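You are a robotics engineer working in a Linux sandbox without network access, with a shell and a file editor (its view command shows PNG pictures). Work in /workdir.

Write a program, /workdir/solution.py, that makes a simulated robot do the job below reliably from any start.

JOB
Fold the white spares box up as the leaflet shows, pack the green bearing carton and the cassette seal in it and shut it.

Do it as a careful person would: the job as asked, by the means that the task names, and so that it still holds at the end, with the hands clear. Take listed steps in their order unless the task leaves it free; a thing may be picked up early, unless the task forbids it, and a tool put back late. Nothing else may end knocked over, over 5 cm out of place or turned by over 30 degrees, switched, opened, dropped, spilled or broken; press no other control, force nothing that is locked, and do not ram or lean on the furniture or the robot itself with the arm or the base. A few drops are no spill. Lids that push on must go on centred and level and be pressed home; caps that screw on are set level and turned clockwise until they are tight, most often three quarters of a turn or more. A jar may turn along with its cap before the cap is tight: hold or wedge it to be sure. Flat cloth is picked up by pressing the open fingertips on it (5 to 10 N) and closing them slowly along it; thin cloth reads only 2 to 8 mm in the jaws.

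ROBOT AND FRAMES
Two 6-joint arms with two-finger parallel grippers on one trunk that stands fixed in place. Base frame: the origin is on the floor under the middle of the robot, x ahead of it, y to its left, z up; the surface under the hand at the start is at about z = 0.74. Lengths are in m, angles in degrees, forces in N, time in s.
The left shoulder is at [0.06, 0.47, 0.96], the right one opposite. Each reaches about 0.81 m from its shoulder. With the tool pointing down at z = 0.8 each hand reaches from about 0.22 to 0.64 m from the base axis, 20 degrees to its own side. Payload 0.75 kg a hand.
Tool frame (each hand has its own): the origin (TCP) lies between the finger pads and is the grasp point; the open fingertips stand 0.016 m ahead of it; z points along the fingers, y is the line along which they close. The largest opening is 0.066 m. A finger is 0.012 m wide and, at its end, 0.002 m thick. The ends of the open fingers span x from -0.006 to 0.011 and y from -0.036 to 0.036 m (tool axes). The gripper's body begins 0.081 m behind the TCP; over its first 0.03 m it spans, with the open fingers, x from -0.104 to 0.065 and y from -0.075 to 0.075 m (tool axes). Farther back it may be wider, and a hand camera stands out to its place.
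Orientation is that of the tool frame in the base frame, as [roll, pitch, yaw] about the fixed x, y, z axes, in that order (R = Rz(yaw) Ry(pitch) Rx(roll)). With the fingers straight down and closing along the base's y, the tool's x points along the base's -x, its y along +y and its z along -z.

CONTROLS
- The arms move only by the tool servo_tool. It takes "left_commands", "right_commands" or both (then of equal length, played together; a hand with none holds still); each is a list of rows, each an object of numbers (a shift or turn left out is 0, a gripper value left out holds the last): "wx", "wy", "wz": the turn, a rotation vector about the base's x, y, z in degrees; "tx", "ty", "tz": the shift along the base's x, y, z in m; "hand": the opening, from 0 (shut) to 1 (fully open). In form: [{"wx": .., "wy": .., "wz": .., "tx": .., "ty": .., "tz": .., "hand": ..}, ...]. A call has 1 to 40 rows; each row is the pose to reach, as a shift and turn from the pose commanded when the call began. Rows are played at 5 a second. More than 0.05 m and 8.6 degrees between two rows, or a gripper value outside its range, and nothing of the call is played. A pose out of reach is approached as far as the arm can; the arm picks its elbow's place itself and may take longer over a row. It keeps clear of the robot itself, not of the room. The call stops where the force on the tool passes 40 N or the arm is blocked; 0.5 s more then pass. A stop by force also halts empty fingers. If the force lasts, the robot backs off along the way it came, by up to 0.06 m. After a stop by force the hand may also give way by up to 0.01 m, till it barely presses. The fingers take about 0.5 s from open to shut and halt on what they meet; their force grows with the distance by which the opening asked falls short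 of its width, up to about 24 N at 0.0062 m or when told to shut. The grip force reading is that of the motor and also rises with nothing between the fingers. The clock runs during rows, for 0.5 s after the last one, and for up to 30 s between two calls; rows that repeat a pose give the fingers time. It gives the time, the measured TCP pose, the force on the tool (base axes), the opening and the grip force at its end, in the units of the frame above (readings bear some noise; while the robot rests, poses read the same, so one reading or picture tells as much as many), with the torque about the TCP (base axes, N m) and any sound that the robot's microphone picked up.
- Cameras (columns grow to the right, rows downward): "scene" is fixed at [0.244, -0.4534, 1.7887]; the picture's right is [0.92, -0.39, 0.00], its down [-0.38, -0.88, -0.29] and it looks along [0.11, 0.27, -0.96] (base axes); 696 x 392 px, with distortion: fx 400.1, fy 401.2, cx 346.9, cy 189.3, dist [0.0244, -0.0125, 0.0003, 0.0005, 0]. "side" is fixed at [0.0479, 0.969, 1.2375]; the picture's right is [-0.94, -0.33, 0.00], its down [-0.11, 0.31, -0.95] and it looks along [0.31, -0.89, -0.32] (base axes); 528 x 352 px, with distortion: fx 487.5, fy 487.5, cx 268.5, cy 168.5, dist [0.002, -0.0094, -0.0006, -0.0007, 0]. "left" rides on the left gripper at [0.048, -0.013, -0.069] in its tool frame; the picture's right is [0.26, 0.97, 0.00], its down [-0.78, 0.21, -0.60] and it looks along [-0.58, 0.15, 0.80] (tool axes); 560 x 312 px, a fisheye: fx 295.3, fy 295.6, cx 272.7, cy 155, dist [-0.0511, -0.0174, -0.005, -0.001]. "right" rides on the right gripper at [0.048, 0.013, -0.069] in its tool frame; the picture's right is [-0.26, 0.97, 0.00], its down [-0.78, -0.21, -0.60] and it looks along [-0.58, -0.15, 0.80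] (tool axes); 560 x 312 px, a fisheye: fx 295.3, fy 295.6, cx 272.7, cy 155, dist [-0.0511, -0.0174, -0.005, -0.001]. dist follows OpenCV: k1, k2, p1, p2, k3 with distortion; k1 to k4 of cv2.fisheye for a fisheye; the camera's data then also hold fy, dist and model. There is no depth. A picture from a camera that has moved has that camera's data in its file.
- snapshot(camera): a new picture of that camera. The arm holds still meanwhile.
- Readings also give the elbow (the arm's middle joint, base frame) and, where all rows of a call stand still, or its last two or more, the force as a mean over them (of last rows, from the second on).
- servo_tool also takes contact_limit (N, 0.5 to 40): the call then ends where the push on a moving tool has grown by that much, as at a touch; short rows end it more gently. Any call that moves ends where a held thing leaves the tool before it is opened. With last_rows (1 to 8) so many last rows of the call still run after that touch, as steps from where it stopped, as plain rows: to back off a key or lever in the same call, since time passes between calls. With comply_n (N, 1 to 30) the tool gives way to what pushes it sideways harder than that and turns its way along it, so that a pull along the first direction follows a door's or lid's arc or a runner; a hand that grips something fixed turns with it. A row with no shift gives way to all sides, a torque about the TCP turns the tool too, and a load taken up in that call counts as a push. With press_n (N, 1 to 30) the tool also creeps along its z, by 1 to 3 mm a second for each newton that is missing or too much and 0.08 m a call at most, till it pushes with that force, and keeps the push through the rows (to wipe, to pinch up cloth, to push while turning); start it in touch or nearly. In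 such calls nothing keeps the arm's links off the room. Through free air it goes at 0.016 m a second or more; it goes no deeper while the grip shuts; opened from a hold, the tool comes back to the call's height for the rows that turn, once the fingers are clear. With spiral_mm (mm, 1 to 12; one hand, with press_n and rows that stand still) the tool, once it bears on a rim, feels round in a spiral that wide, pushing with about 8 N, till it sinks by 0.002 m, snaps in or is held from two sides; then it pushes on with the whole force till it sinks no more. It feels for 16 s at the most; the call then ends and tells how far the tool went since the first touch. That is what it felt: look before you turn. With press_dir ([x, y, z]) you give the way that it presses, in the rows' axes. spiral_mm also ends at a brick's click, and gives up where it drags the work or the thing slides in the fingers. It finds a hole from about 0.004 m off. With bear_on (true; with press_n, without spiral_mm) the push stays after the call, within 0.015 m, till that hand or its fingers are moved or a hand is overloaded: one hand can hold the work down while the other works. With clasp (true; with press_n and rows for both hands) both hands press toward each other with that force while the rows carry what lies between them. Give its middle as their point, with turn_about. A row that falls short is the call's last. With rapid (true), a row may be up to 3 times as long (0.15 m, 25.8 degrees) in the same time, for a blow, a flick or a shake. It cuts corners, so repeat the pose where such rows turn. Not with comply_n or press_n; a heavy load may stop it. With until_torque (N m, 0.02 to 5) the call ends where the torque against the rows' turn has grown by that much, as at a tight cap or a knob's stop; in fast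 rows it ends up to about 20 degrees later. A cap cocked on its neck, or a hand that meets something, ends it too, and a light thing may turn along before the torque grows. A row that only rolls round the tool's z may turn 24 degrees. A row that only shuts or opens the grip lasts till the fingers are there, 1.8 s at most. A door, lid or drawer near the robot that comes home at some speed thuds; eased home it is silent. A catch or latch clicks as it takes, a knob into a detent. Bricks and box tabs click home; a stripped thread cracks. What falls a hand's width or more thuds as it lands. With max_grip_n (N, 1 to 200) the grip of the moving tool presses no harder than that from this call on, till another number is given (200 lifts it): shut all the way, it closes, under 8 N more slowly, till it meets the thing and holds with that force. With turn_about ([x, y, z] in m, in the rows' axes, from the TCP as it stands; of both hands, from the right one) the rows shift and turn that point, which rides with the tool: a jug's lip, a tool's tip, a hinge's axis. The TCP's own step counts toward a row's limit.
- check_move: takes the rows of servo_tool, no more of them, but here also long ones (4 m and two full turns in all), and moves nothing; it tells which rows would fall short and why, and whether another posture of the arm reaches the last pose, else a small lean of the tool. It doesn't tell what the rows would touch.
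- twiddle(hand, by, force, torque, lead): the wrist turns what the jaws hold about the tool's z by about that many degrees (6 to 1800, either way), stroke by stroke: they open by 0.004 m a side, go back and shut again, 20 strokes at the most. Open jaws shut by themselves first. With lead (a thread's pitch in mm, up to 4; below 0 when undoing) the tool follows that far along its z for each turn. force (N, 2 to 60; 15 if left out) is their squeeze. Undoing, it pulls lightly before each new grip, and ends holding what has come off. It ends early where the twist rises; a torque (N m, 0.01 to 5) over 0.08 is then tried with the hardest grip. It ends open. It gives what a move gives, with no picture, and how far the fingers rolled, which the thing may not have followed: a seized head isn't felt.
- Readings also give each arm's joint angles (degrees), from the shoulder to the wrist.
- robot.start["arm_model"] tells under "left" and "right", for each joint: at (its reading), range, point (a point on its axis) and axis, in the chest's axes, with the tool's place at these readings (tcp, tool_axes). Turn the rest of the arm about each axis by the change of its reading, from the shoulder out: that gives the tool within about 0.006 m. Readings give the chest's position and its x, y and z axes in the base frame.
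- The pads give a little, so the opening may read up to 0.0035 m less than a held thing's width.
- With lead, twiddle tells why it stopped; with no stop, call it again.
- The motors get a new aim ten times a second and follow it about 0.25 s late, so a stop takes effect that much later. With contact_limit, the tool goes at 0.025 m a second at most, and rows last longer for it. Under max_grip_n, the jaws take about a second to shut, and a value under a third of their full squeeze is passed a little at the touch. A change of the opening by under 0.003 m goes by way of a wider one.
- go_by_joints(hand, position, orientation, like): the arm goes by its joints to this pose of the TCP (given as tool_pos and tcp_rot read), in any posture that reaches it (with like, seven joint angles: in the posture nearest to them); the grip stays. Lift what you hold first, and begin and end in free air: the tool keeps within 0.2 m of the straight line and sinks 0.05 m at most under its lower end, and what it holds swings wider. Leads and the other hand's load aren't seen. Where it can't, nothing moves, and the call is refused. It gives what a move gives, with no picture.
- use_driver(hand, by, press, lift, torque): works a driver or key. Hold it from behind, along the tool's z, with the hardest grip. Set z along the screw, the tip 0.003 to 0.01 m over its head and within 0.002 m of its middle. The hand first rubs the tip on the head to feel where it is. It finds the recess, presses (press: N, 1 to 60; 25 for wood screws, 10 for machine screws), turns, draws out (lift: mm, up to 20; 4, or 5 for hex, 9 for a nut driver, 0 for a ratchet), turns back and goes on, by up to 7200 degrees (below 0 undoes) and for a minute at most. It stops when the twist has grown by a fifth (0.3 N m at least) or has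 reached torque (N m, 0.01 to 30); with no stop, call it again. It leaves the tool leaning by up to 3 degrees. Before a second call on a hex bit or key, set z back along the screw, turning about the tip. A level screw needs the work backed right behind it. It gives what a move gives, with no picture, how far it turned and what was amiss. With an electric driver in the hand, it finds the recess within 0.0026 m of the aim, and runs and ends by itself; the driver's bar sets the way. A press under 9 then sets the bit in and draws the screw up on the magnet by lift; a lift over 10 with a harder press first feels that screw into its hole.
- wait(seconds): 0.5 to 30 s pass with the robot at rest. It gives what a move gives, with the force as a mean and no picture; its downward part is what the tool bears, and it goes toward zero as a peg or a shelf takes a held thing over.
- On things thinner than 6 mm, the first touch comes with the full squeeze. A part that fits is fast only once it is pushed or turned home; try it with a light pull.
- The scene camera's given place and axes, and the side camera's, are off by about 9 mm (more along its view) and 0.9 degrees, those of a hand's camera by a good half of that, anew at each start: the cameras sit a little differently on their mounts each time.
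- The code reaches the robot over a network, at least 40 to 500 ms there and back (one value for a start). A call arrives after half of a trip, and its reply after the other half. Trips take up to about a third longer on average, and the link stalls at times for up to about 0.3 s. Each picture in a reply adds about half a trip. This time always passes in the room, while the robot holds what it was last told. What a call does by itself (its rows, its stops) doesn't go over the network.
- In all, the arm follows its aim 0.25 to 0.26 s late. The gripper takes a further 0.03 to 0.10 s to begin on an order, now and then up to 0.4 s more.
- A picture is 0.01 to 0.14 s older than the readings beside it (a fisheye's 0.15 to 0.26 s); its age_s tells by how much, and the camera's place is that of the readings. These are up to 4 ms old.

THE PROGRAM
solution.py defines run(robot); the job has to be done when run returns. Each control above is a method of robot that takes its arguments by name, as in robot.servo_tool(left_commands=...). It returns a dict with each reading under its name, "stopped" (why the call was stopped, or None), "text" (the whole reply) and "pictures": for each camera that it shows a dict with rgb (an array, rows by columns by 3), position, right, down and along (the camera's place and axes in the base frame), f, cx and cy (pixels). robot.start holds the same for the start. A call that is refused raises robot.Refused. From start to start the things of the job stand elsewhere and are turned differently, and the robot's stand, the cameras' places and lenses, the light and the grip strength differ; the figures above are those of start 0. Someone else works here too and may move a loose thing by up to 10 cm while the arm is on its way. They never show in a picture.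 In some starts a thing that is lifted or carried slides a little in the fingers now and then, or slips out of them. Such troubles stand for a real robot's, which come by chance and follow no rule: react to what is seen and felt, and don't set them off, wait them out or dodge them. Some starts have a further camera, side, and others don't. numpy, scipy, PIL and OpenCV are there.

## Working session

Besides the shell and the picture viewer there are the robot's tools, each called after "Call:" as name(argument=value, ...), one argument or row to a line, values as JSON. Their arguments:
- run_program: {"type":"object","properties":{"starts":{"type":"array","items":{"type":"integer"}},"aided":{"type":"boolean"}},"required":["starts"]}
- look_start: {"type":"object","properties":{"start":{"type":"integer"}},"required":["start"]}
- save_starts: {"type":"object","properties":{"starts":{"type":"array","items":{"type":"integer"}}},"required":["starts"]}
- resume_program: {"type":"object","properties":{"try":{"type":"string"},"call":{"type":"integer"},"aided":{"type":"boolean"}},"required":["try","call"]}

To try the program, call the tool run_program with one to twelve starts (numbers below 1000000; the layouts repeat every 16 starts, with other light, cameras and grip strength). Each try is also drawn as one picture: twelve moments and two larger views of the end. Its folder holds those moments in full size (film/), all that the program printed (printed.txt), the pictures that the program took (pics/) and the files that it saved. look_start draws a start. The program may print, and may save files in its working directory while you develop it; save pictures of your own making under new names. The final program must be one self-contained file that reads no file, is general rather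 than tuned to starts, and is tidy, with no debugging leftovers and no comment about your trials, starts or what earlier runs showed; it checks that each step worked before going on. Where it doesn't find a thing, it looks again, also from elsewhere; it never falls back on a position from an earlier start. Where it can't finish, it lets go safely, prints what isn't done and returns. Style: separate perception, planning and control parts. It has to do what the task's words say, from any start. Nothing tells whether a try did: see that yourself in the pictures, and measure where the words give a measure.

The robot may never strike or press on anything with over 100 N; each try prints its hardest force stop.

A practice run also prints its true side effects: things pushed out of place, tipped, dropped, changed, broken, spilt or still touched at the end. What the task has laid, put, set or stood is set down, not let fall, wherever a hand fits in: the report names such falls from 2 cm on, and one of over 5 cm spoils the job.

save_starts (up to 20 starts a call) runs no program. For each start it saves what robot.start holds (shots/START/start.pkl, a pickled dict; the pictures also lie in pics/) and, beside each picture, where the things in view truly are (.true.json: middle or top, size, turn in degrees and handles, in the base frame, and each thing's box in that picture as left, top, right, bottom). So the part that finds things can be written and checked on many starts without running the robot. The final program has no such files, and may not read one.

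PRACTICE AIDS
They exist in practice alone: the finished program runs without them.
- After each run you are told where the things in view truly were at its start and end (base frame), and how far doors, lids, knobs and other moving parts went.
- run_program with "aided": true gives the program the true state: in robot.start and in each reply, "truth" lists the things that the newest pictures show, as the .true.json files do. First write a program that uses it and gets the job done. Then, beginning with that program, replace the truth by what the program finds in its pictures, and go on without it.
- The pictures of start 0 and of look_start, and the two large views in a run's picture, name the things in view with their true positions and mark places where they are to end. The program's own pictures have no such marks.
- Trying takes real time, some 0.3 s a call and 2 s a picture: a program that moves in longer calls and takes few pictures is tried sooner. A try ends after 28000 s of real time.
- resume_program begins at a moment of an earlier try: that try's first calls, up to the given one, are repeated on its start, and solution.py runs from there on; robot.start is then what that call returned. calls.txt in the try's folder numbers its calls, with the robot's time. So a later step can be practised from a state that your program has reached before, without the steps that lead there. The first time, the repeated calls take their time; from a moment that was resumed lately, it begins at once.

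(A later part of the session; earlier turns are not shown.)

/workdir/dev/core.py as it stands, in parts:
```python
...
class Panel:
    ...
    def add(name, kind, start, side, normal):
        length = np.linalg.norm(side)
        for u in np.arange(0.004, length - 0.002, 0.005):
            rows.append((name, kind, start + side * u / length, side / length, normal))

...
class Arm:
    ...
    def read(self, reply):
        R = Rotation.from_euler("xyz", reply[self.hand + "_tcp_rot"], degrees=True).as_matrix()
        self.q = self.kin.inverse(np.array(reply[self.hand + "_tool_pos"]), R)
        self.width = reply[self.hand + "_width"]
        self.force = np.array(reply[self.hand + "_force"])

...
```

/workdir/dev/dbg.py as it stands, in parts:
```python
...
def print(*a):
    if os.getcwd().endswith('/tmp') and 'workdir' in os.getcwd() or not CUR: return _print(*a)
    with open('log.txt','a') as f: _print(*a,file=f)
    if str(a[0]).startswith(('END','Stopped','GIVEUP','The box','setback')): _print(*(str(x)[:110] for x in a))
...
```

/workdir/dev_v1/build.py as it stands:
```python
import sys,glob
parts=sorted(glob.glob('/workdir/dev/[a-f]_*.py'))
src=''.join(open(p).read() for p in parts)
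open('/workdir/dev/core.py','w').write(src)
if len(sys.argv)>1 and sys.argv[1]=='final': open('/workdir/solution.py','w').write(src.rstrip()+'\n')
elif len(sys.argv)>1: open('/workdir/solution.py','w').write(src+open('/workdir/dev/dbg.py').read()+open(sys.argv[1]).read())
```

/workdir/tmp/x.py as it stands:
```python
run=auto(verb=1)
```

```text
truly, at the start (base frame, m): white spares box middle [0.461, -0.232, 0.741], turned -169.0 degrees; green bearing carton middle [0.437, 0.081, 0.754], turned 61.0 degrees; white spares box inside top [0.461, -0.234, 0.743], turned -169.0 degrees; cassette seal middle [0.356, 0.131, 0.752], turned -122.0 degrees; white spares box right side middle [0.341, -0.255, 0.741], turned to 0.0 degrees (shut 90.0, open 0.0); blue order tray middle [0.396, 0.106, 0.746], turned 58.0 degrees; white spares box inner wall middle [0.426, -0.052, 0.741], turned to 0.0 degrees (shut 90.0, open 0.0); white spares box right back ear middle [0.365, -0.379, 0.741], turned to 0.0 degrees (shut 90.0, open 0.0); white spares box wall top middle [0.432, -0.08, 0.741], turned to -0.0 degrees (shut 90.0, open 0.0); white spares box right front ear middle [0.317, -0.13, 0.741], turned to -0.0 degrees (shut 90.0, open 0.0); white spares box front wall middle [0.437, -0.108, 0.741], turned to -0.0 degrees (shut 90.0, open 0.0); white spares box back wall middle [0.485, -0.357, 0.741], turned to -0.0 degrees (shut 90.0, open 0.0); white spares box right lid wing middle [0.398, -0.5, 0.741], turned to 0.0 degrees (shut 90.0, open 0.0); white spares box left front ear middle [0.556, -0.084, 0.741], turned to -0.0 degrees (shut 90.0, open 0.0); white spares box left side middle [0.58, -0.209, 0.741], turned to 0.0 degrees (shut 90.0, open 0.0); white spares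 box lid middle [0.507, -0.476, 0.741], turned to 0.0 degrees (shut 90.0, open 0.0)
truly, at the end (base frame, m): white spares box middle [0.461, -0.232, 0.741], turned -169.0 degrees; green bearing carton middle [0.437, 0.081, 0.754], turned 61.0 degrees; white spares box inside top [0.461, -0.234, 0.743], turned -169.0 degrees; cassette seal middle [0.356, 0.131, 0.752], turned -122.0 degrees; teal t-shirt middle [0.423, 0.452, 0.794], its own corners (two of the hem, then the upper outer ends) [[0.483, 0.459, 0.746], [0.472, 0.485, 0.745], [0.504, 0.453, 0.758], [0.461, 0.548, 0.783]], the middle of its top edge [0.403, 0.502, 0.848], 10% lying open; white spares box right lid wing middle [0.398, -0.5, 0.741], turned to 0.0 degrees (shut 90.0, open 0.0); white spares box right back ear middle [0.365, -0.379, 0.741], turned to 0.0 degrees (shut 90.0, open 0.0); white spares box lid middle [0.507, -0.476, 0.741], turned to 0.0 degrees (shut 90.0, open 0.0); white spares box lid flap middle [0.529, -0.591, 0.741], turned to 0.0 degrees (shut 90.0, open 0.0); grey laundry tote middle [0.53, 0.44, 0.782], turned 180.0 degrees; white spares box back wall middle [0.485, -0.357, 0.741], turned to -0.0 degrees (shut 90.0, open 0.0); white spares box right side middle [0.341, -0.255, 0.741], turned to 0.0 degrees (shut 90.0, open 0.0); white spares box left lid wing middle [0.618, -0.458, 0.741], turned to 0.0 degrees (shut 90.0, open 0.0); red t-shirt middle [0.64, 0.431, 0.796], its own corners (two of the hem, then the upper outer ends) [[0.701, 0.368, 0.745], [0.694, 0.415, 0.746], [0.643, 0.55, 0.745], [0.736, 0.431, 0.745]], the middle of its top edge [0.634, 0.498, 0.817], 12% lying open
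truly, parts that move: white spares box right side turns from 90 (shut) to 0 (open) degrees: 0 at the start, 0 to 0 on the way, 0 at the end; white spares box inner wall turns from 90 (shut) to 0 (open) degrees: 0 at the start, 0 to 0 on the way, 0 at the end; white spares box right back ear turns from 90 (shut) to 0 (open) degrees: 0 at the start, 0 to 0 on the way, 0 at the end; white spares box wall top turns from 90 (shut) to 0 (open) degrees: -0 at the start, -0 to -0 on the way, -0 at the end; white spares box right front ear turns from 90 (shut) to 0 (open) degrees: -0 at the start, -0 to -0 on the way, -0 at the end; white spares box front wall turns from 90 (shut) to 0 (open) degrees: -0 at the start, -0 to -0 on the way, -0 at the end; white spares box back wall turns from 90 (shut) to 0 (open) degrees: -0 at the start, -0 to -0 on the way, -0 at the end; white spares box right lid wing turns from 90 (shut) to 0 (open) degrees: 0 at the start, 0 to 0 on the way, 0 at the end
Traceback (most recent call last):
  File "solution.py", line 2169, in run
    if not ck: c.run()
               ~~~~~^^
  File "solution.py", line 1804, in run
    self.carry_out(to_do[0])
    ~~~~~~~~~~~~~~^^^^^^^^^^
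  File "solution.py", line 2145, in _co2
    print(f'== {k} {step.name}: call {N()} t={s.motion.reply.get("time_s",0):.2f}'); _co(s,step)
                                                                                     ~~~^^^^^^^^
  File "solution.py", line 1783, in carry_out
    for again in range(TRIES):
                 ~~~~~^^^^^^^
TypeError: 'list' object cannot be interpreted as an integer

start 52: the program crashed; ended at 50 s after 18 calls; force stops 0; side effects: none; picture: runs/061_start52/film.png
truly, at the start (base frame, m): white spares box middle [0.414, -0.09, 0.741], turned 140.0 degrees; green bearing carton middle [0.505, 0.299, 0.754], turned 95.0 degrees; white spares box inside top [0.413, -0.092, 0.743], turned 140.0 degrees; cassette seal middle [0.409, 0.296, 0.752], turned -88.0 degrees; blue order tray middle [0.457, 0.298, 0.746], turned 92.0 degrees; white spares box right front ear middle [0.403, 0.085, 0.741], turned to 0.0 degrees (shut 90.0, open 0.0); white spares box right back ear middle [0.24, -0.109, 0.741], turned to 0.0 degrees (shut 90.0, open 0.0); white spares box right side middle [0.321, -0.012, 0.741], turned to 0.0 degrees (shut 90.0, open 0.0); white spares box back wall middle [0.333, -0.188, 0.741], turned to -0.0 degrees (shut 90.0, open 0.0); white spares box inner wall middle [0.532, 0.05, 0.741], turned to -0.0 degrees (shut 90.0, open 0.0); white spares box wall top middle [0.514, 0.029, 0.741], turned to -0.0 degrees (shut 90.0, open 0.0); white spares box front wall middle [0.495, 0.007, 0.741], turned to -0.0 degrees (shut 90.0, open 0.0); white spares box right lid wing middle [0.167, -0.212, 0.741], turned to 0.0 degrees (shut 90.0, open 0.0); white spares box lid middle [0.255, -0.281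, 0.741], turned to -0.0 degrees (shut 90.0, open 0.0); teal t-shirt middle [0.423, 0.552, 0.794], its own corners (two of the hem, then the upper outer ends) [[0.483, 0.559, 0.746], [0.472, 0.585, 0.745], [0.504, 0.553, 0.758], [0.461, 0.648, 0.783]], the middle of its top edge [0.403, 0.602, 0.848], 10% lying open; white spares box left back ear middle [0.426, -0.265, 0.741], turned to 0.0 degrees (shut 90.0, open 0.0)
truly, at the end (base frame, m): white spares box middle [0.414, -0.09, 0.741], turned 140.0 degrees; green bearing carton middle [0.505, 0.299, 0.754], turned 95.0 degrees; white spares box inside top [0.413, -0.092, 0.743], turned 140.0 degrees; cassette seal middle [0.409, 0.296, 0.752], turned -88.0 degrees; teal t-shirt middle [0.423, 0.552, 0.794], its own corners (two of the hem, then the upper outer ends) [[0.483, 0.559, 0.746], [0.472, 0.585, 0.745], [0.504, 0.553, 0.758], [0.461, 0.648, 0.783]], the middle of its top edge [0.403, 0.602, 0.848], 10% lying open; white spares box lid flap middle [0.18, -0.371, 0.741], turned to -0.0 degrees (shut 90.0, open 0.0); white spares box left lid wing middle [0.339, -0.355, 0.741], turned to 0.0 degrees (shut 90.0, open 0.0); grey laundry tote middle [0.53, 0.54, 0.782], turned 180.0 degrees; white spares box lid middle [0.255, -0.281, 0.741], turned to -0.0 degrees (shut 90.0, open 0.0); white spares box left back ear middle [0.426, -0.265, 0.741], turned to 0.0 degrees (shut 90.0, open 0.0); blue order tray middle [0.457, 0.298, 0.746], turned 92.0 degrees; white spares box right lid wing middle [0.167, -0.212, 0.741], turned to 0.0 degrees (shut 90.0, open 0.0); red t-shirt middle [0.64, 0.531, 0.796], its own corners (two of the hem, then the upper outer ends) [[0.701, 0.468, 0.745], [0.694, 0.515,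 0.746], [0.643, 0.65, 0.745], [0.736, 0.531, 0.745]], the middle of its top edge [0.634, 0.598, 0.817], 12% lying open; white spares box back wall middle [0.333, -0.188, 0.741], turned to -0.0 degrees (shut 90.0, open 0.0)
truly, parts that move: white spares box right front ear turns from 90 (shut) to 0 (open) degrees: 0 at the start, 0 to 0 on the way, 0 at the end; white spares box right back ear turns from 90 (shut) to 0 (open) degrees: 0 at the start, 0 to 0 on the way, 0 at the end; white spares box right side turns from 90 (shut) to 0 (open) degrees: 0 at the start, 0 to 0 on the way, 0 at the end; white spares box back wall turns from 90 (shut) to 0 (open) degrees: -0 at the start, -0 to -0 on the way, -0 at the end; white spares box inner wall turns from 90 (shut) to 0 (open) degrees: -0 at the start, -0 to -0 on the way, -0 at the end; white spares box wall top turns from 90 (shut) to 0 (open) degrees: -0 at the start, -0 to -0 on the way, -0 at the end; white spares box front wall turns from 90 (shut) to 0 (open) degrees: -0 at the start, -0 to -0 on the way, -0 at the end; white spares box right lid wing turns from 90 (shut) to 0 (open) degrees: 0 at the start, 0 to 0 on the way, 0 at the end
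Traceback (most recent call last):
  File "solution.py", line 2169, in run
    if not ck: c.run()
               ~~~~~^^
  File "solution.py", line 1804, in run
    self.carry_out(to_do[0])
    ~~~~~~~~~~~~~~^^^^^^^^^^
  File "solution.py", line 2145, in _co2
    print(f'== {k} {step.name}: call {N()} t={s.motion.reply.get("time_s",0):.2f}'); _co(s,step)
                                                                                     ~~~^^^^^^^^
  File "solution.py", line 1783, in carry_out
    for again in range(TRIES):
                 ~~~~~^^^^^^^
TypeError: 'list' object cannot be interpreted as an integer

start 55: the program crashed; ended at 52 s after 18 calls; force stops 0; side effects: none; picture: runs/061_start55/film.png
truly, at the start (base frame, m): white spares box middle [0.389, -0.094, 0.741], turned 180.0 degrees; green bearing carton middle [0.58, 0.174, 0.754], turned 51.0 degrees; white spares box inside top [0.389, -0.096, 0.743], turned 180.0 degrees; cassette seal middle [0.509, 0.238, 0.752], turned -132.0 degrees; white spares box right side middle [0.267, -0.093, 0.741], turned to 0.0 degrees (shut 90.0, open 0.0); white spares box front wall middle [0.39, 0.033, 0.741], turned to -0.0 degrees (shut 90.0, open 0.0); white spares box back wall middle [0.388, -0.221, 0.741], turned to -0.0 degrees (shut 90.0, open 0.0); white spares box right front ear middle [0.269, 0.034, 0.741], turned to -0.0 degrees (shut 90.0, open 0.0); white spares box right back ear middle [0.267, -0.219, 0.741], turned to 0.0 degrees (shut 90.0, open 0.0); white spares box wall top middle [0.39, 0.061, 0.741], turned to -0.0 degrees (shut 90.0, open 0.0); white spares box left side middle [0.511, -0.095, 0.741], turned to 0.0 degrees (shut 90.0, open 0.0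); white spares box inner wall middle [0.391, 0.089, 0.741], turned to 0.0 degrees (shut 90.0, open 0.0); white spares box left front ear middle [0.512, 0.032, 0.741], turned to -0.0 degrees (shut 90.0, open 0.0); white spares box left back ear middle [0.51, -0.221, 0.741], turned to 0.0 degrees (shut 90.0, open 0.0); blue order tray middle [0.545, 0.206, 0.746], turned 48.0 degrees; white spares box lid middle [0.387, -0.342, 0.741], turned to 0.0 degrees (shut 90.0, open 0.0)
truly, at the end (base frame, m): white spares box middle [0.389, -0.094, 0.741], turned 180.0 degrees; green bearing carton middle [0.58, 0.174, 0.754], turned 51.0 degrees; white spares box inside top [0.389, -0.096, 0.743], turned 180.0 degrees; cassette seal middle [0.509, 0.238, 0.752], turned -132.0 degrees; teal t-shirt middle [0.423, 0.552, 0.794], its own corners (two of the hem, then the upper outer ends) [[0.483, 0.559, 0.746], [0.472, 0.585, 0.745], [0.504, 0.553, 0.758], [0.461, 0.648, 0.783]], the middle of its top edge [0.403, 0.602, 0.848], 10% lying open; white spares box lid flap middle [0.386, -0.459, 0.741], turned to 0.0 degrees (shut 90.0, open 0.0); white spares box right lid wing middle [0.275, -0.345, 0.741], turned to 0.0 degrees (shut 90.0, open 0.0); white spares box lid middle [0.387, -0.342, 0.741], turned to 0.0 degrees (shut 90.0, open 0.0); grey laundry tote middle [0.53, 0.54, 0.782], turned 180.0 degrees; white spares box left lid wing middle [0.499, -0.347, 0.741], turned to 0.0 degrees (shut 90.0, open 0.0); white spares box right back ear middle [0.267, -0.219, 0.741], turned to 0.0 degrees (shut 90.0, open 0.0); red t-shirt middle [0.64, 0.531, 0.796], its own corners (two of the hem, then the upper outer ends) [[0.701, 0.468, 0.745], [0.694, 0.515, 0.746],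 [0.643, 0.65, 0.745], [0.736, 0.531, 0.745]], the middle of its top edge [0.634, 0.598, 0.817], 12% lying open; white spares box back wall middle [0.388, -0.221, 0.741], turned to -0.0 degrees (shut 90.0, open 0.0)
truly, parts that move: white spares box right side turns from 90 (shut) to 0 (open) degrees: 0 at the start, 0 to 0 on the way, 0 at the end; white spares box front wall turns from 90 (shut) to 0 (open) degrees: -0 at the start, -0 to -0 on the way, -0 at the end; white spares box back wall turns from 90 (shut) to 0 (open) degrees: -0 at the start, -0 to -0 on the way, -0 at the end; white spares box right front ear turns from 90 (shut) to 0 (open) degrees: -0 at the start, -0 to -0 on the way, -0 at the end; white spares box right back ear turns from 90 (shut) to 0 (open) degrees: 0 at the start, 0 to 0 on the way, 0 at the end; white spares box wall top turns from 90 (shut) to 0 (open) degrees: -0 at the start, -0 to -0 on the way, -0 at the end; white spares box left side turns from 90 (shut) to 0 (open) degrees: 0 at the start, 0 to 0 on the way, 0 at the end; white spares box inner wall turns from 90 (shut) to 0 (open) degrees: 0 at the start, 0 to 0 on the way, 0 at the end
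Traceback (most recent call last):
  File "solution.py", line 2169, in run
    if not ck: c.run()
               ~~~~~^^
  File "solution.py", line 1804, in run
    self.carry_out(to_do[0])
    ~~~~~~~~~~~~~~^^^^^^^^^^
  File "solution.py", line 2145, in _co2
    print(f'== {k} {step.name}: call {N()} t={s.motion.reply.get("time_s",0):.2f}'); _co(s,step)
                                                                                     ~~~^^^^^^^^
  File "solution.py", line 1783, in carry_out
    for again in range(TRIES):
                 ~~~~~^^^^^^^
TypeError: 'list' object cannot be interpreted as an integer

start 49: the program crashed; ended at 56 s after 18 calls; force stops 0; side effects: none; picture: runs/061_start49/film.png
truly, at the start (base frame, m): white spares box middle [0.394, -0.088, 0.741], turned 171.0 degrees; green bearing carton middle [0.385, 0.269, 0.754], turned -137.0 degrees; white spares box inside top [0.394, -0.09, 0.743], turned 171.0 degrees; cassette seal middle [0.446, 0.195, 0.752], turned 40.0 degrees; white spares box back wall middle [0.374, -0.213, 0.741], turned to -0.0 degrees (shut 90.0, open 0.0); white spares box left side middle [0.514, -0.107, 0.741], turned to 0.0 degrees (shut 90.0, open 0.0); white spares box right side middle [0.274, -0.069, 0.741], turned to 0.0 degrees (shut 90.0, open 0.0); blue order tray middle [0.415, 0.232, 0.746], turned -140.0 degrees; white spares box front wall middle [0.414, 0.037, 0.741], turned to -0.0 degrees (shut 90.0, open 0.0); white spares box left back ear middle [0.495, -0.232, 0.741], turned to 0.0 degrees (shut 90.0, open 0.0); white spares box right back ear middle [0.255, -0.194, 0.741], turned to 0.0 degrees (shut 90.0, open 0.0); white spares box wall top middle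 [0.418, 0.065, 0.741], turned to -0.0 degrees (shut 90.0, open 0.0); white spares box left front ear middle [0.534, 0.019, 0.741], turned to -0.0 degrees (shut 90.0, open 0.0); white spares box right front ear middle [0.294, 0.057, 0.741], turned to -0.0 degrees (shut 90.0, open 0.0); white spares box inner wall middle [0.422, 0.093, 0.741], turned to 0.0 degrees (shut 90.0, open 0.0); white spares box lid middle [0.356, -0.333, 0.741], turned to 0.0 degrees (shut 90.0, open 0.0)
truly, at the end (base frame, m): white spares box middle [0.394, -0.088, 0.741], turned 171.0 degrees; green bearing carton middle [0.385, 0.269, 0.754], turned -137.0 degrees; white spares box inside top [0.394, -0.09, 0.743], turned 171.0 degrees; cassette seal middle [0.446, 0.195, 0.752], turned 40.0 degrees; teal t-shirt middle [0.422, 0.553, 0.794], its own corners (two of the hem, then the upper outer ends) [[0.482, 0.559, 0.746], [0.471, 0.585, 0.745], [0.503, 0.553, 0.758], [0.461, 0.648, 0.783]], the middle of its top edge [0.403, 0.602, 0.848], 10% lying open; white spares box lid flap middle [0.338, -0.449, 0.741], turned to 0.0 degrees (shut 90.0, open 0.0); white spares box right lid wing middle [0.245, -0.319, 0.741], turned to 0.0 degrees (shut 90.0, open 0.0); white spares box lid middle [0.356, -0.333, 0.741], turned to 0.0 degrees (shut 90.0, open 0.0); grey laundry tote middle [0.53, 0.54, 0.782], turned -180.0 degrees; white spares box left lid wing middle [0.466, -0.354, 0.741], turned to 0.0 degrees (shut 90.0, open 0.0); red t-shirt middle [0.64, 0.531, 0.796], its own corners (two of the hem, then the upper outer ends) [[0.701, 0.468, 0.745], [0.694, 0.516, 0.746], [0.643, 0.65, 0.745], [0.735, 0.531, 0.745]], the middle of its top edge [0.634, 0.599, 0.817], 12% lying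 open; white spares box back wall middle [0.374, -0.213, 0.741], turned to -0.0 degrees (shut 90.0, open 0.0); white spares box right back ear middle [0.255, -0.194, 0.741], turned to 0.0 degrees (shut 90.0, open 0.0); blue order tray middle [0.415, 0.232, 0.746], turned -140.0 degrees
truly, parts that move: white spares box back wall turns from 90 (shut) to 0 (open) degrees: -0 at the start, -0 to -0 on the way, -0 at the end; white spares box left side turns from 90 (shut) to 0 (open) degrees: 0 at the start, 0 to 0 on the way, 0 at the end; white spares box right side turns from 90 (shut) to 0 (open) degrees: 0 at the start, 0 to 0 on the way, 0 at the end; white spares box front wall turns from 90 (shut) to 0 (open) degrees: -0 at the start, -0 to -0 on the way, -0 at the end; white spares box left back ear turns from 90 (shut) to 0 (open) degrees: 0 at the start, 0 to 0 on the way, 0 at the end; white spares box right back ear turns from 90 (shut) to 0 (open) degrees: 0 at the start, 0 to 0 on the way, 0 at the end; white spares box wall top turns from 90 (shut) to 0 (open) degrees: -0 at the start, -0 to -0 on the way, -0 at the end; white spares box left front ear turns from 90 (shut) to 0 (open) degrees: -0 at the start, -0 to -0 on the way, -0 at the end
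Traceback (most recent call last):
  File "solution.py", line 2169, in run
    if not ck: c.run()
               ~~~~~^^
  File "solution.py", line 1804, in run
    self.carry_out(to_do[0])
    ~~~~~~~~~~~~~~^^^^^^^^^^
  File "solution.py", line 2145, in _co2
    print(f'== {k} {step.name}: call {N()} t={s.motion.reply.get("time_s",0):.2f}'); _co(s,step)
                                                                                     ~~~^^^^^^^^
  File "solution.py", line 1783, in carry_out
    for again in range(TRIES):
                 ~~~~~^^^^^^^
TypeError: 'list' object cannot be interpreted as an integer

start 51: the program crashed; ended at 48 s after 19 calls; force stops 0; side effects: none; picture: runs/061_start51/film.png
truly, at the start (base frame, m): white spares box middle [0.425, -0.259, 0.741], turned 155.0 degrees; green bearing carton middle [0.393, 0.124, 0.754], turned -103.0 degrees; white spares box inside top [0.424, -0.261, 0.743], turned 155.0 degrees; cassette seal middle [0.486, 0.098, 0.752], turned 74.0 degrees; white spares box right side middle [0.315, -0.207, 0.741], turned to 0.0 degrees (shut 90.0, open 0.0); white spares box right back ear middle [0.261, -0.321, 0.741], turned to 0.0 degrees (shut 90.0, open 0.0); white spares box back wall middle [0.37, -0.374, 0.741], turned to -0.0 degrees (shut 90.0, open 0.0); white spares box right front ear middle [0.37, -0.092, 0.741], turned to -0.0 degrees (shut 90.0, open 0.0); white spares box front wall middle [0.479, -0.145, 0.741], turned to -0.0 degrees (shut 90.0, open 0.0); white spares box wall top middle [0.491, -0.119, 0.741], turned to -0.0 degrees (shut 90.0, open 0.0); blue order tray middle [0.439, 0.111, 0.746], turned -106.0 degrees; white spares box left side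 middle [0.534, -0.311, 0.741], turned to 0.0 degrees (shut 90.0, open 0.0); white spares box inner wall middle [0.503, -0.094, 0.741], turned to 0.0 degrees (shut 90.0, open 0.0); white spares box left back ear middle [0.48, -0.425, 0.741], turned to 0.0 degrees (shut 90.0, open 0.0); white spares box right lid wing middle [0.216, -0.439, 0.741], turned to 0.0 degrees (shut 90.0, open 0.0); white spares box left front ear middle [0.589, -0.196, 0.741], turned to -0.0 degrees (shut 90.0, open 0.0)
truly, at the end (base frame, m): white spares box middle [0.425, -0.259, 0.741], turned 155.0 degrees; green bearing carton middle [0.393, 0.124, 0.754], turned -103.0 degrees; white spares box inside top [0.424, -0.261, 0.743], turned 155.0 degrees; cassette seal middle [0.486, 0.098, 0.752], turned 74.0 degrees; white spares box lid flap middle [0.268, -0.589, 0.741], turned to 0.0 degrees (shut 90.0, open 0.0); white spares box lid middle [0.318, -0.483, 0.741], turned to -0.0 degrees (shut 90.0, open 0.0); teal t-shirt middle [0.422, 0.453, 0.794], its own corners (two of the hem, then the upper outer ends) [[0.483, 0.459, 0.746], [0.471, 0.485, 0.745], [0.503, 0.453, 0.758], [0.461, 0.548, 0.783]], the middle of its top edge [0.403, 0.502, 0.848], 10% lying open; white spares box right lid wing middle [0.216, -0.439, 0.741], turned to 0.0 degrees (shut 90.0, open 0.0); white spares box left lid wing middle [0.417, -0.534, 0.741], turned to 0.0 degrees (shut 90.0, open 0.0); white spares box back wall middle [0.37, -0.374, 0.741], turned to -0.0 degrees (shut 90.0, open 0.0); white spares box right back ear middle [0.261, -0.321, 0.741], turned to 0.0 degrees (shut 90.0, open 0.0); white spares box left back ear middle [0.48, -0.425, 0.741], turned to 0.0 degrees (shut 90.0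, open 0.0); grey laundry tote middle [0.53, 0.44, 0.782], turned -180.0 degrees; white spares box right side middle [0.315, -0.207, 0.741], turned to 0.0 degrees (shut 90.0, open 0.0); red t-shirt middle [0.64, 0.431, 0.796], its own corners (two of the hem, then the upper outer ends) [[0.701, 0.368, 0.745], [0.694, 0.416, 0.746], [0.643, 0.55, 0.745], [0.735, 0.431, 0.745]], the middle of its top edge [0.634, 0.499, 0.817], 12% lying open; white spares box left side middle [0.534, -0.311, 0.741], turned to 0.0 degrees (shut 90.0, open 0.0)
truly, parts that move: white spares box right side turns from 90 (shut) to 0 (open) degrees: 0 at the start, 0 to 0 on the way, 0 at the end; white spares box right back ear turns from 90 (shut) to 0 (open) degrees: 0 at the start, 0 to 0 on the way, 0 at the end; white spares box back wall turns from 90 (shut) to 0 (open) degrees: -0 at the start, -0 to -0 on the way, -0 at the end; white spares box right front ear turns from 90 (shut) to 0 (open) degrees: -0 at the start, -0 to -0 on the way, -0 at the end; white spares box front wall turns from 90 (shut) to 0 (open) degrees: -0 at the start, -0 to -0 on the way, -0 at the end; white spares box wall top turns from 90 (shut) to 0 (open) degrees: -0 at the start, -0 to -0 on the way, -0 at the end; white spares box left side turns from 90 (shut) to 0 (open) degrees: 0 at the start, 0 to 0 on the way, 0 at the end; white spares box inner wall turns from 90 (shut) to 0 (open) degrees: 0 at the start, 0 to 0 on the way, 0 at the end
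Traceback (most recent call last):
  File "solution.py", line 2169, in run
    if not ck: c.run()
               ~~~~~^^
  File "solution.py", line 1804, in run
    self.carry_out(to_do[0])
    ~~~~~~~~~~~~~~^^^^^^^^^^
  File "solution.py", line 2145, in _co2
    print(f'== {k} {step.name}: call {N()} t={s.motion.reply.get("time_s",0):.2f}'); _co(s,step)
                                                                                     ~~~^^^^^^^^
  File "solution.py", line 1783, in carry_out
    for again in range(TRIES):
                 ~~~~~^^^^^^^
TypeError: 'list' object cannot be interpreted as an integer
```

```bash
cd /workdir; sed -i 's/TRIES/CAP/g' dev/dbg.py; python dev/build.py tmp/x.py; python - <<'E'
import ast
def names(p):
    out=set()
    for n in ast.parse(open(p).read()).body:
        if isinstance(n,(ast.FunctionDef,ast.ClassDef)): out.add(n.name)
        elif isinstance(n,ast.Assign):
            for t in n.targets: out|={x.id for x in ast.walk(t) if isinstance(x,ast.Name) and isinstance(x.ctx,ast.Store)}
    return out
print(names('dev/core.py')&names('dev/dbg.py'))
E
python -m pyflakes solution.py 2>&1 | head; sed -n '/def check_wall/,/def press_tabs/p;/def carry_out/,/def run/p' solution.py | head -40
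```

```text
set()
python3.13: No module named pyflakes
    def carry_out(self, step):
        for again in range(TRIES):
            if step.measure() >= (step.wanted if again < 2 else step.least):
                return
            goal = self.plan.station(step.station)
            for _ in range(3):
                if (np.abs(self.tracker.x[PLACE] - goal) > (0.014, 0.014, 5)).any():
                    self.attempt(lambda: self.move_box(goal), lambda: self.survey({}))
            self.attempt(lambda: step.action(again), step.look)
        if step.measure() < step.least:
            raise GiveUp(f"{TRIES} tries were not enough to {step.name}")

    def run(self):
    def check_wall(self):
        """The double wall is locked if its tabs were heard and it is seen to stand by itself."""
        if self.motion.clicks:
            self.expect(FAST / 2, **LOCKED)
            self.survey({"front": (45, 89.5, 92)})
            self.locked = self.tracker.angle("front") > 70
        if self.locked:
            self.expect(FAST / 2, **LOCKED)
        else:
            self.survey({"front": (46, 51, 55), "rim": (0, 34, 52), "inner": (0, 72, 80)})

    def press_tabs(self):
```

```bash
cd /workdir; wc -l solution.py dev/*.py; tail -5 solution.py; ls runs | tail -5; cat tmp/x.py
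```

```text
  2176 solution.py
   190 dev/a_geom.py
   114 dev/b_box.py
   119 dev/base.py
    48 dev/boxm.py
     6 dev/build.py
   531 dev/c_percept.py
  2009 dev/core.py
   171 dev/d_control.py
   166 dev/dbg.py
   530 dev/e_plan.py
   473 dev/f_task.py
    58 dev/fake.py
    21 dev/tools.py
  6612 total
                for step in c.steps()[k:k+steps]: c.carry_out(step)
            except GiveUp as e: print('GIVEUP',e)
        save(c,'end'); print('END call',N(),'t',c.motion.reply.get('time_s'),{short(k):round(c.tracker.angle(k)) for k in CREASES})
    return run
run=auto(verb=1)
061_start57
061_start59
061_start61
061_start62
061_start63
run=auto(verb=1)
```

Call:
run_program(
  starts=[50,54,59,63,48,57,61,62,52,55,49,51],
  aided=true,
)

```text
start 50: the program ran to its end; ended at 1621 s after 556 calls; force stops 0; side effects: none; picture: runs/062_start50/film.png
truly, at the start (base frame, m): white spares box middle [0.404, -0.057, 0.741], turned -151.0 degrees; green bearing carton middle [0.591, 0.234, 0.754], turned 68.0 degrees; white spares box inside top [0.404, -0.058, 0.743], turned -151.0 degrees; cassette seal middle [0.503, 0.275, 0.752], turned -115.0 degrees; white spares box right side middle [0.297, -0.116, 0.741], turned to 0.0 degrees (shut 90.0, open 0.0); white spares box front wall middle [0.342, 0.054, 0.741], turned to -0.0 degrees (shut 90.0, open 0.0); white spares box right front ear middle [0.236, -0.004, 0.741], turned to -0.0 degrees (shut 90.0, open 0.0); white spares box wall top middle [0.328, 0.079, 0.741], turned to -0.0 degrees (shut 90.0, open 0.0); white spares box back wall middle [0.465, -0.168, 0.741], turned to -0.0 degrees (shut 90.0, open 0.0); white spares box right back ear middle [0.358, -0.226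, 0.741], turned to 0.0 degrees (shut 90.0, open 0.0); white spares box inner wall middle [0.315, 0.103, 0.741], turned to 0.0 degrees (shut 90.0, open 0.0); white spares box left side middle [0.51, 0.002, 0.741], turned to 0.0 degrees (shut 90.0, open 0.0); white spares box left front ear middle [0.448, 0.113, 0.741], turned to -0.0 degrees (shut 90.0, open 0.0); white spares box left back ear middle [0.571, -0.109, 0.741], turned to 0.0 degrees (shut 90.0, open 0.0); blue order tray middle [0.547, 0.255, 0.746], turned 65.0 degrees; teal t-shirt middle [0.423, 0.552, 0.794], its own corners (two of the hem, then the upper outer ends) [[0.483, 0.559, 0.746], [0.472, 0.585, 0.745], [0.504, 0.553, 0.758], [0.461, 0.648, 0.783]], the middle of its top edge [0.403, 0.602, 0.848], 10% lying open
truly, at the end (base frame, m): white spares box middle [0.339, -0.124, 0.741], turned -160.0 degrees; green bearing carton middle [0.367, -0.123, 0.753], turned 33.0 degrees; white spares box inside top [0.34, -0.125, 0.743], turned -160.0 degrees; cassette seal middle [0.302, -0.086, 0.751], turned -162.0 degrees; teal t-shirt middle [0.423, 0.552, 0.794], its own corners (two of the hem, then the upper outer ends) [[0.483, 0.559, 0.746], [0.472, 0.585, 0.745], [0.504, 0.553, 0.758], [0.461, 0.648, 0.783]], the middle of its top edge [0.403, 0.602, 0.848], 10% lying open; grey laundry tote middle [0.53, 0.54, 0.782], turned 180.0 degrees; white spares box right back ear middle [0.308, -0.24, 0.767], turned to 89.4 degrees (shut 90.0, open 0.0); red t-shirt middle [0.64, 0.531, 0.796], its own corners (two of the hem, then the upper outer ends) [[0.701, 0.468, 0.745], [0.694, 0.515, 0.746], [0.643, 0.65, 0.745], [0.736, 0.531, 0.745]], the middle of its top edge [0.634, 0.598, 0.817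], 12% lying open; white spares box back wall middle [0.374, -0.22, 0.767], turned to 87.6 degrees (shut 90.0, open 0.0)
truly, parts that move: white spares box right side turns from 90 (shut) to 0 (open) degrees: 0 at the start, 0 to 143.8 on the way, 89.6 at the end; white spares box front wall turns from 90 (shut) to 0 (open) degrees: -0 at the start, -1.6 to 91.8 on the way, 89.4 at the end; white spares box right front ear turns from 90 (shut) to 0 (open) degrees: -0 at the start, -17.4 to 127.3 on the way, 89.6 at the end; white spares box wall top turns from 90 (shut) to 0 (open) degrees: -0 at the start, -0.2 to 89.2 on the way, 88.6 at the end; white spares box back wall turns from 90 (shut) to 0 (open) degrees: -0 at the start, -1.3 to 90.5 on the way, 87.6 at the end; white spares box right back ear turns from 90 (shut) to 0 (open) degrees: 0 at the start, -17.8 to 141.1 on the way, 89.4 at the end; white spares box inner wall turns from 90 (shut) to 0 (open) degrees: 0 at the start, 0 to 113.5 on the way, 90.7 at the end; white spares box left side turns from 90 (shut) to 0 (open) degrees: 0 at the start, 0 to 143.7 on the way, 89.6 at the end
The box is folded, packed and shut.
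END call 556 t 1620.9 {'front': 90, 'rim': 86, 'inner': 93, 'back': 87, 'lid': 93, 'flap': 68, 'far': 89, 'ffe': 90, 'fbe': 87, 'fw'

start 54: the program ran to its end; ended at 2143 s after 741 calls; force stops 2, the hardest at 40 N; side effects: none; picture: runs/062_start54/film.png
truly, at the start (base frame, m): white spares box middle [0.446, -0.064, 0.741], turned 169.0 degrees; green bearing carton middle [0.445, 0.346, 0.754], turned 87.0 degrees; white spares box inside top [0.446, -0.066, 0.743], turned 169.0 degrees; cassette seal middle [0.35, 0.356, 0.752], turned -96.0 degrees; white spares box right side middle [0.326, -0.042, 0.741], turned to 0.0 degrees (shut 90.0, open 0.0); white spares box right front ear middle [0.35, 0.083, 0.741], turned to -0.0 degrees (shut 90.0, open 0.0); white spares box right back ear middle [0.303, -0.166, 0.741], turned to 0.0 degrees (shut 90.0, open 0.0); white spares box front wall middle [0.469, 0.06, 0.741], turned to -0.0 degrees (shut 90.0, open 0.0); white spares box wall top middle [0.474, 0.088, 0.741], turned to -0.0 degrees (shut 90.0, open 0.0); white spares box back wall middle [0.423, -0.189, 0.741], turned to -0.0 degrees (shut 90.0, open 0.0); white spares box inner wall middle [0.479, 0.115, 0.741], turned to 0.0 degrees (shut 90.0, open 0.0); white spares box left side middle [0.566, -0.087, 0.741], turned to 0.0 degrees (shut 90.0, open 0.0); white spares box left front ear middle [0.589, 0.039, 0.741], turned to -0.0 degrees (shut 90.0, open 0.0); blue order tray middle [0.397, 0.351, 0.746], turned 84.0 degrees; white spares box left back ear middle [0.542, -0.211, 0.741], turned to 0.0 degrees (shut 90.0, open 0.0); white spares box right lid wing middle [0.29, -0.291, 0.741], turned to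 0.0 degrees (shut 90.0, open 0.0)
truly, at the end (base frame, m): white spares box middle [0.339, -0.135, 0.741], turned -160.0 degrees; green bearing carton middle [0.364, -0.154, 0.753], turned 35.0 degrees; white spares box inside top [0.34, -0.136, 0.743], turned -160.0 degrees; cassette seal middle [0.299, -0.094, 0.751], turned -100.0 degrees; teal t-shirt middle [0.423, 0.652, 0.794], its own corners (two of the hem, then the upper outer ends) [[0.483, 0.659, 0.746], [0.472, 0.685, 0.745], [0.504, 0.653, 0.758], [0.461, 0.748, 0.783]], the middle of its top edge [0.403, 0.702, 0.848], 10% lying open; blue order tray middle [0.396, 0.351, 0.746], turned 84.0 degrees; grey laundry tote middle [0.53, 0.64, 0.782], turned 180.0 degrees; white spares box right back ear middle [0.309, -0.251, 0.767], turned to 89.5 degrees (shut 90.0, open 0.0); white spares box back wall middle [0.374, -0.231, 0.767], turned to 87.6 degrees (shut 90.0, open 0.0); orange cloth middle [0.611, -0.598, 0.758], its own corners [[0.595, -0.616, 0.741], [0.55, -0.539, 0.741], [0.63, -0.508, 0.741], [0.65, -0.673, 0.741]], 26% lying open; red t-shirt middle [0.64, 0.631, 0.796], its own corners (two of the hem, then the upper outer ends) [[0.701, 0.568, 0.745], [0.694, 0.615, 0.746], [0.643, 0.75, 0.745], [0.736, 0.631, 0.745]], the middle of its top edge [0.634, 0.698, 0.817], 12% lying open
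truly, parts that move: white spares box right side turns from 90 (shut) to 0 (open) degrees: 0 at the start, -0.1 to 145 on the way, 89.5 at the end; white spares box right front ear turns from 90 (shut) to 0 (open) degrees: -0 at the start, -20.4 to 127.5 on the way, 89.6 at the end; white spares box right back ear turns from 90 (shut) to 0 (open) degrees: 0 at the start, -20.8 to 140.9 on the way, 89.5 at the end; white spares box front wall turns from 90 (shut) to 0 (open) degrees: -0 at the start, -1.8 to 91 on the way, 89.4 at the end; white spares box wall top turns from 90 (shut) to 0 (open) degrees: -0 at the start, -0.1 to 96.3 on the way, 90.6 at the end; white spares box back wall turns from 90 (shut) to 0 (open) degrees: -0 at the start, -1.5 to 90.5 on the way, 87.6 at the end; white spares box inner wall turns from 90 (shut) to 0 (open) degrees: 0 at the start, 0 to 109 on the way, 88.6 at the end; white spares box left side turns from 90 (shut) to 0 (open) degrees: 0 at the start, 0 to 143.5 on the way, 89.5 at the end
setback: stopped in row 2 (right hand): the force on the tool passed its limit at 40 N (the readings are from 
setback: stopped in row 2 (right hand): the force on the tool passed its limit at 40 N (the readings are from 
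The box is folded, packed and shut.
END call 741 t 2142.8 {'front': 89, 'rim': 86, 'inner': 93, 'back': 103, 'lid': 77, 'flap': 82, 'far': 89, 'ffe': 90, 'fbe': 83, 'fw

start 59: the program ran to its end; ended at 1701 s after 593 calls; force stops 3, the hardest at 40 N; side effects: none; picture: runs/062_start59/film.png
truly, at the start (base frame, m): white spares box middle [0.476, -0.252, 0.741], turned 171.0 degrees; green bearing carton middle [0.411, 0.088, 0.754], turned -12.0 degrees; white spares box inside top [0.475, -0.254, 0.743], turned 171.0 degrees; cassette seal middle [0.436, 0.181, 0.752], turned 165.0 degrees; white spares box right side middle [0.356, -0.233, 0.741], turned to 0.0 degrees (shut 90.0, open 0.0); white spares box right front ear middle [0.377, -0.107, 0.741], turned to -0.0 degrees (shut 90.0, open 0.0); white spares box right back ear middle [0.335, -0.357, 0.741], turned to 0.0 degrees (shut 90.0, open 0.0); white spares box front wall middle [0.496, -0.127, 0.741], turned to -0.0 degrees (shut 90.0, open 0.0); white spares box back wall middle [0.455, -0.378, 0.741], turned to -0.0 degrees (shut 90.0, open 0.0); blue order tray middle [0.423, 0.134, 0.746], turned -15.0 degrees; white spares box wall top middle [0.501, -0.099, 0.741], turned to -0.0 degrees (shut 90.0, open 0.0); white spares box inner wall middle [0.506, -0.072, 0.741], turned to 0.0 degrees (shut 90.0, open 0.0); white spares box left side middle [0.596, -0.272, 0.741], turned to 0.0 degrees (shut 90.0, open 0.0); white spares box right lid wing middle [0.325, -0.483, 0.741], turned to 0.0 degrees (shut 90.0, open 0.0); white spares box left front ear middle [0.616, -0.147, 0.741], turned to -0.0 degrees (shut 90.0, open 0.0); white spares box left back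 ear middle [0.575, -0.397, 0.741], turned to 0.0 degrees (shut 90.0, open 0.0)
truly, at the end (base frame, m): white spares box middle [0.348, -0.124, 0.741], turned -162.0 degrees; green bearing carton middle [0.369, -0.136, 0.753], turned -57.0 degrees; white spares box inside top [0.348, -0.126, 0.743], turned -162.0 degrees; cassette seal middle [0.314, -0.083, 0.751], turned 129.0 degrees; teal t-shirt middle [0.422, 0.453, 0.794], its own corners (two of the hem, then the upper outer ends) [[0.483, 0.459, 0.746], [0.471, 0.485, 0.745], [0.503, 0.453, 0.758], [0.461, 0.548, 0.783]], the middle of its top edge [0.403, 0.502, 0.848], 10% lying open; grey laundry tote middle [0.53, 0.44, 0.782], turned -180.0 degrees; white spares box right back ear middle [0.312, -0.239, 0.767], turned to 89.4 degrees (shut 90.0, open 0.0); white spares box back wall middle [0.379, -0.222, 0.767], turned to 87.8 degrees (shut 90.0, open 0.0); red t-shirt middle [0.64, 0.431, 0.796], its own corners (two of the hem, then the upper outer ends) [[0.701, 0.368, 0.745], [0.694, 0.416, 0.746], [0.643, 0.55, 0.745], [0.735, 0.431, 0.745]], the middle of its top edge [0.634, 0.499, 0.817], 12% lying open
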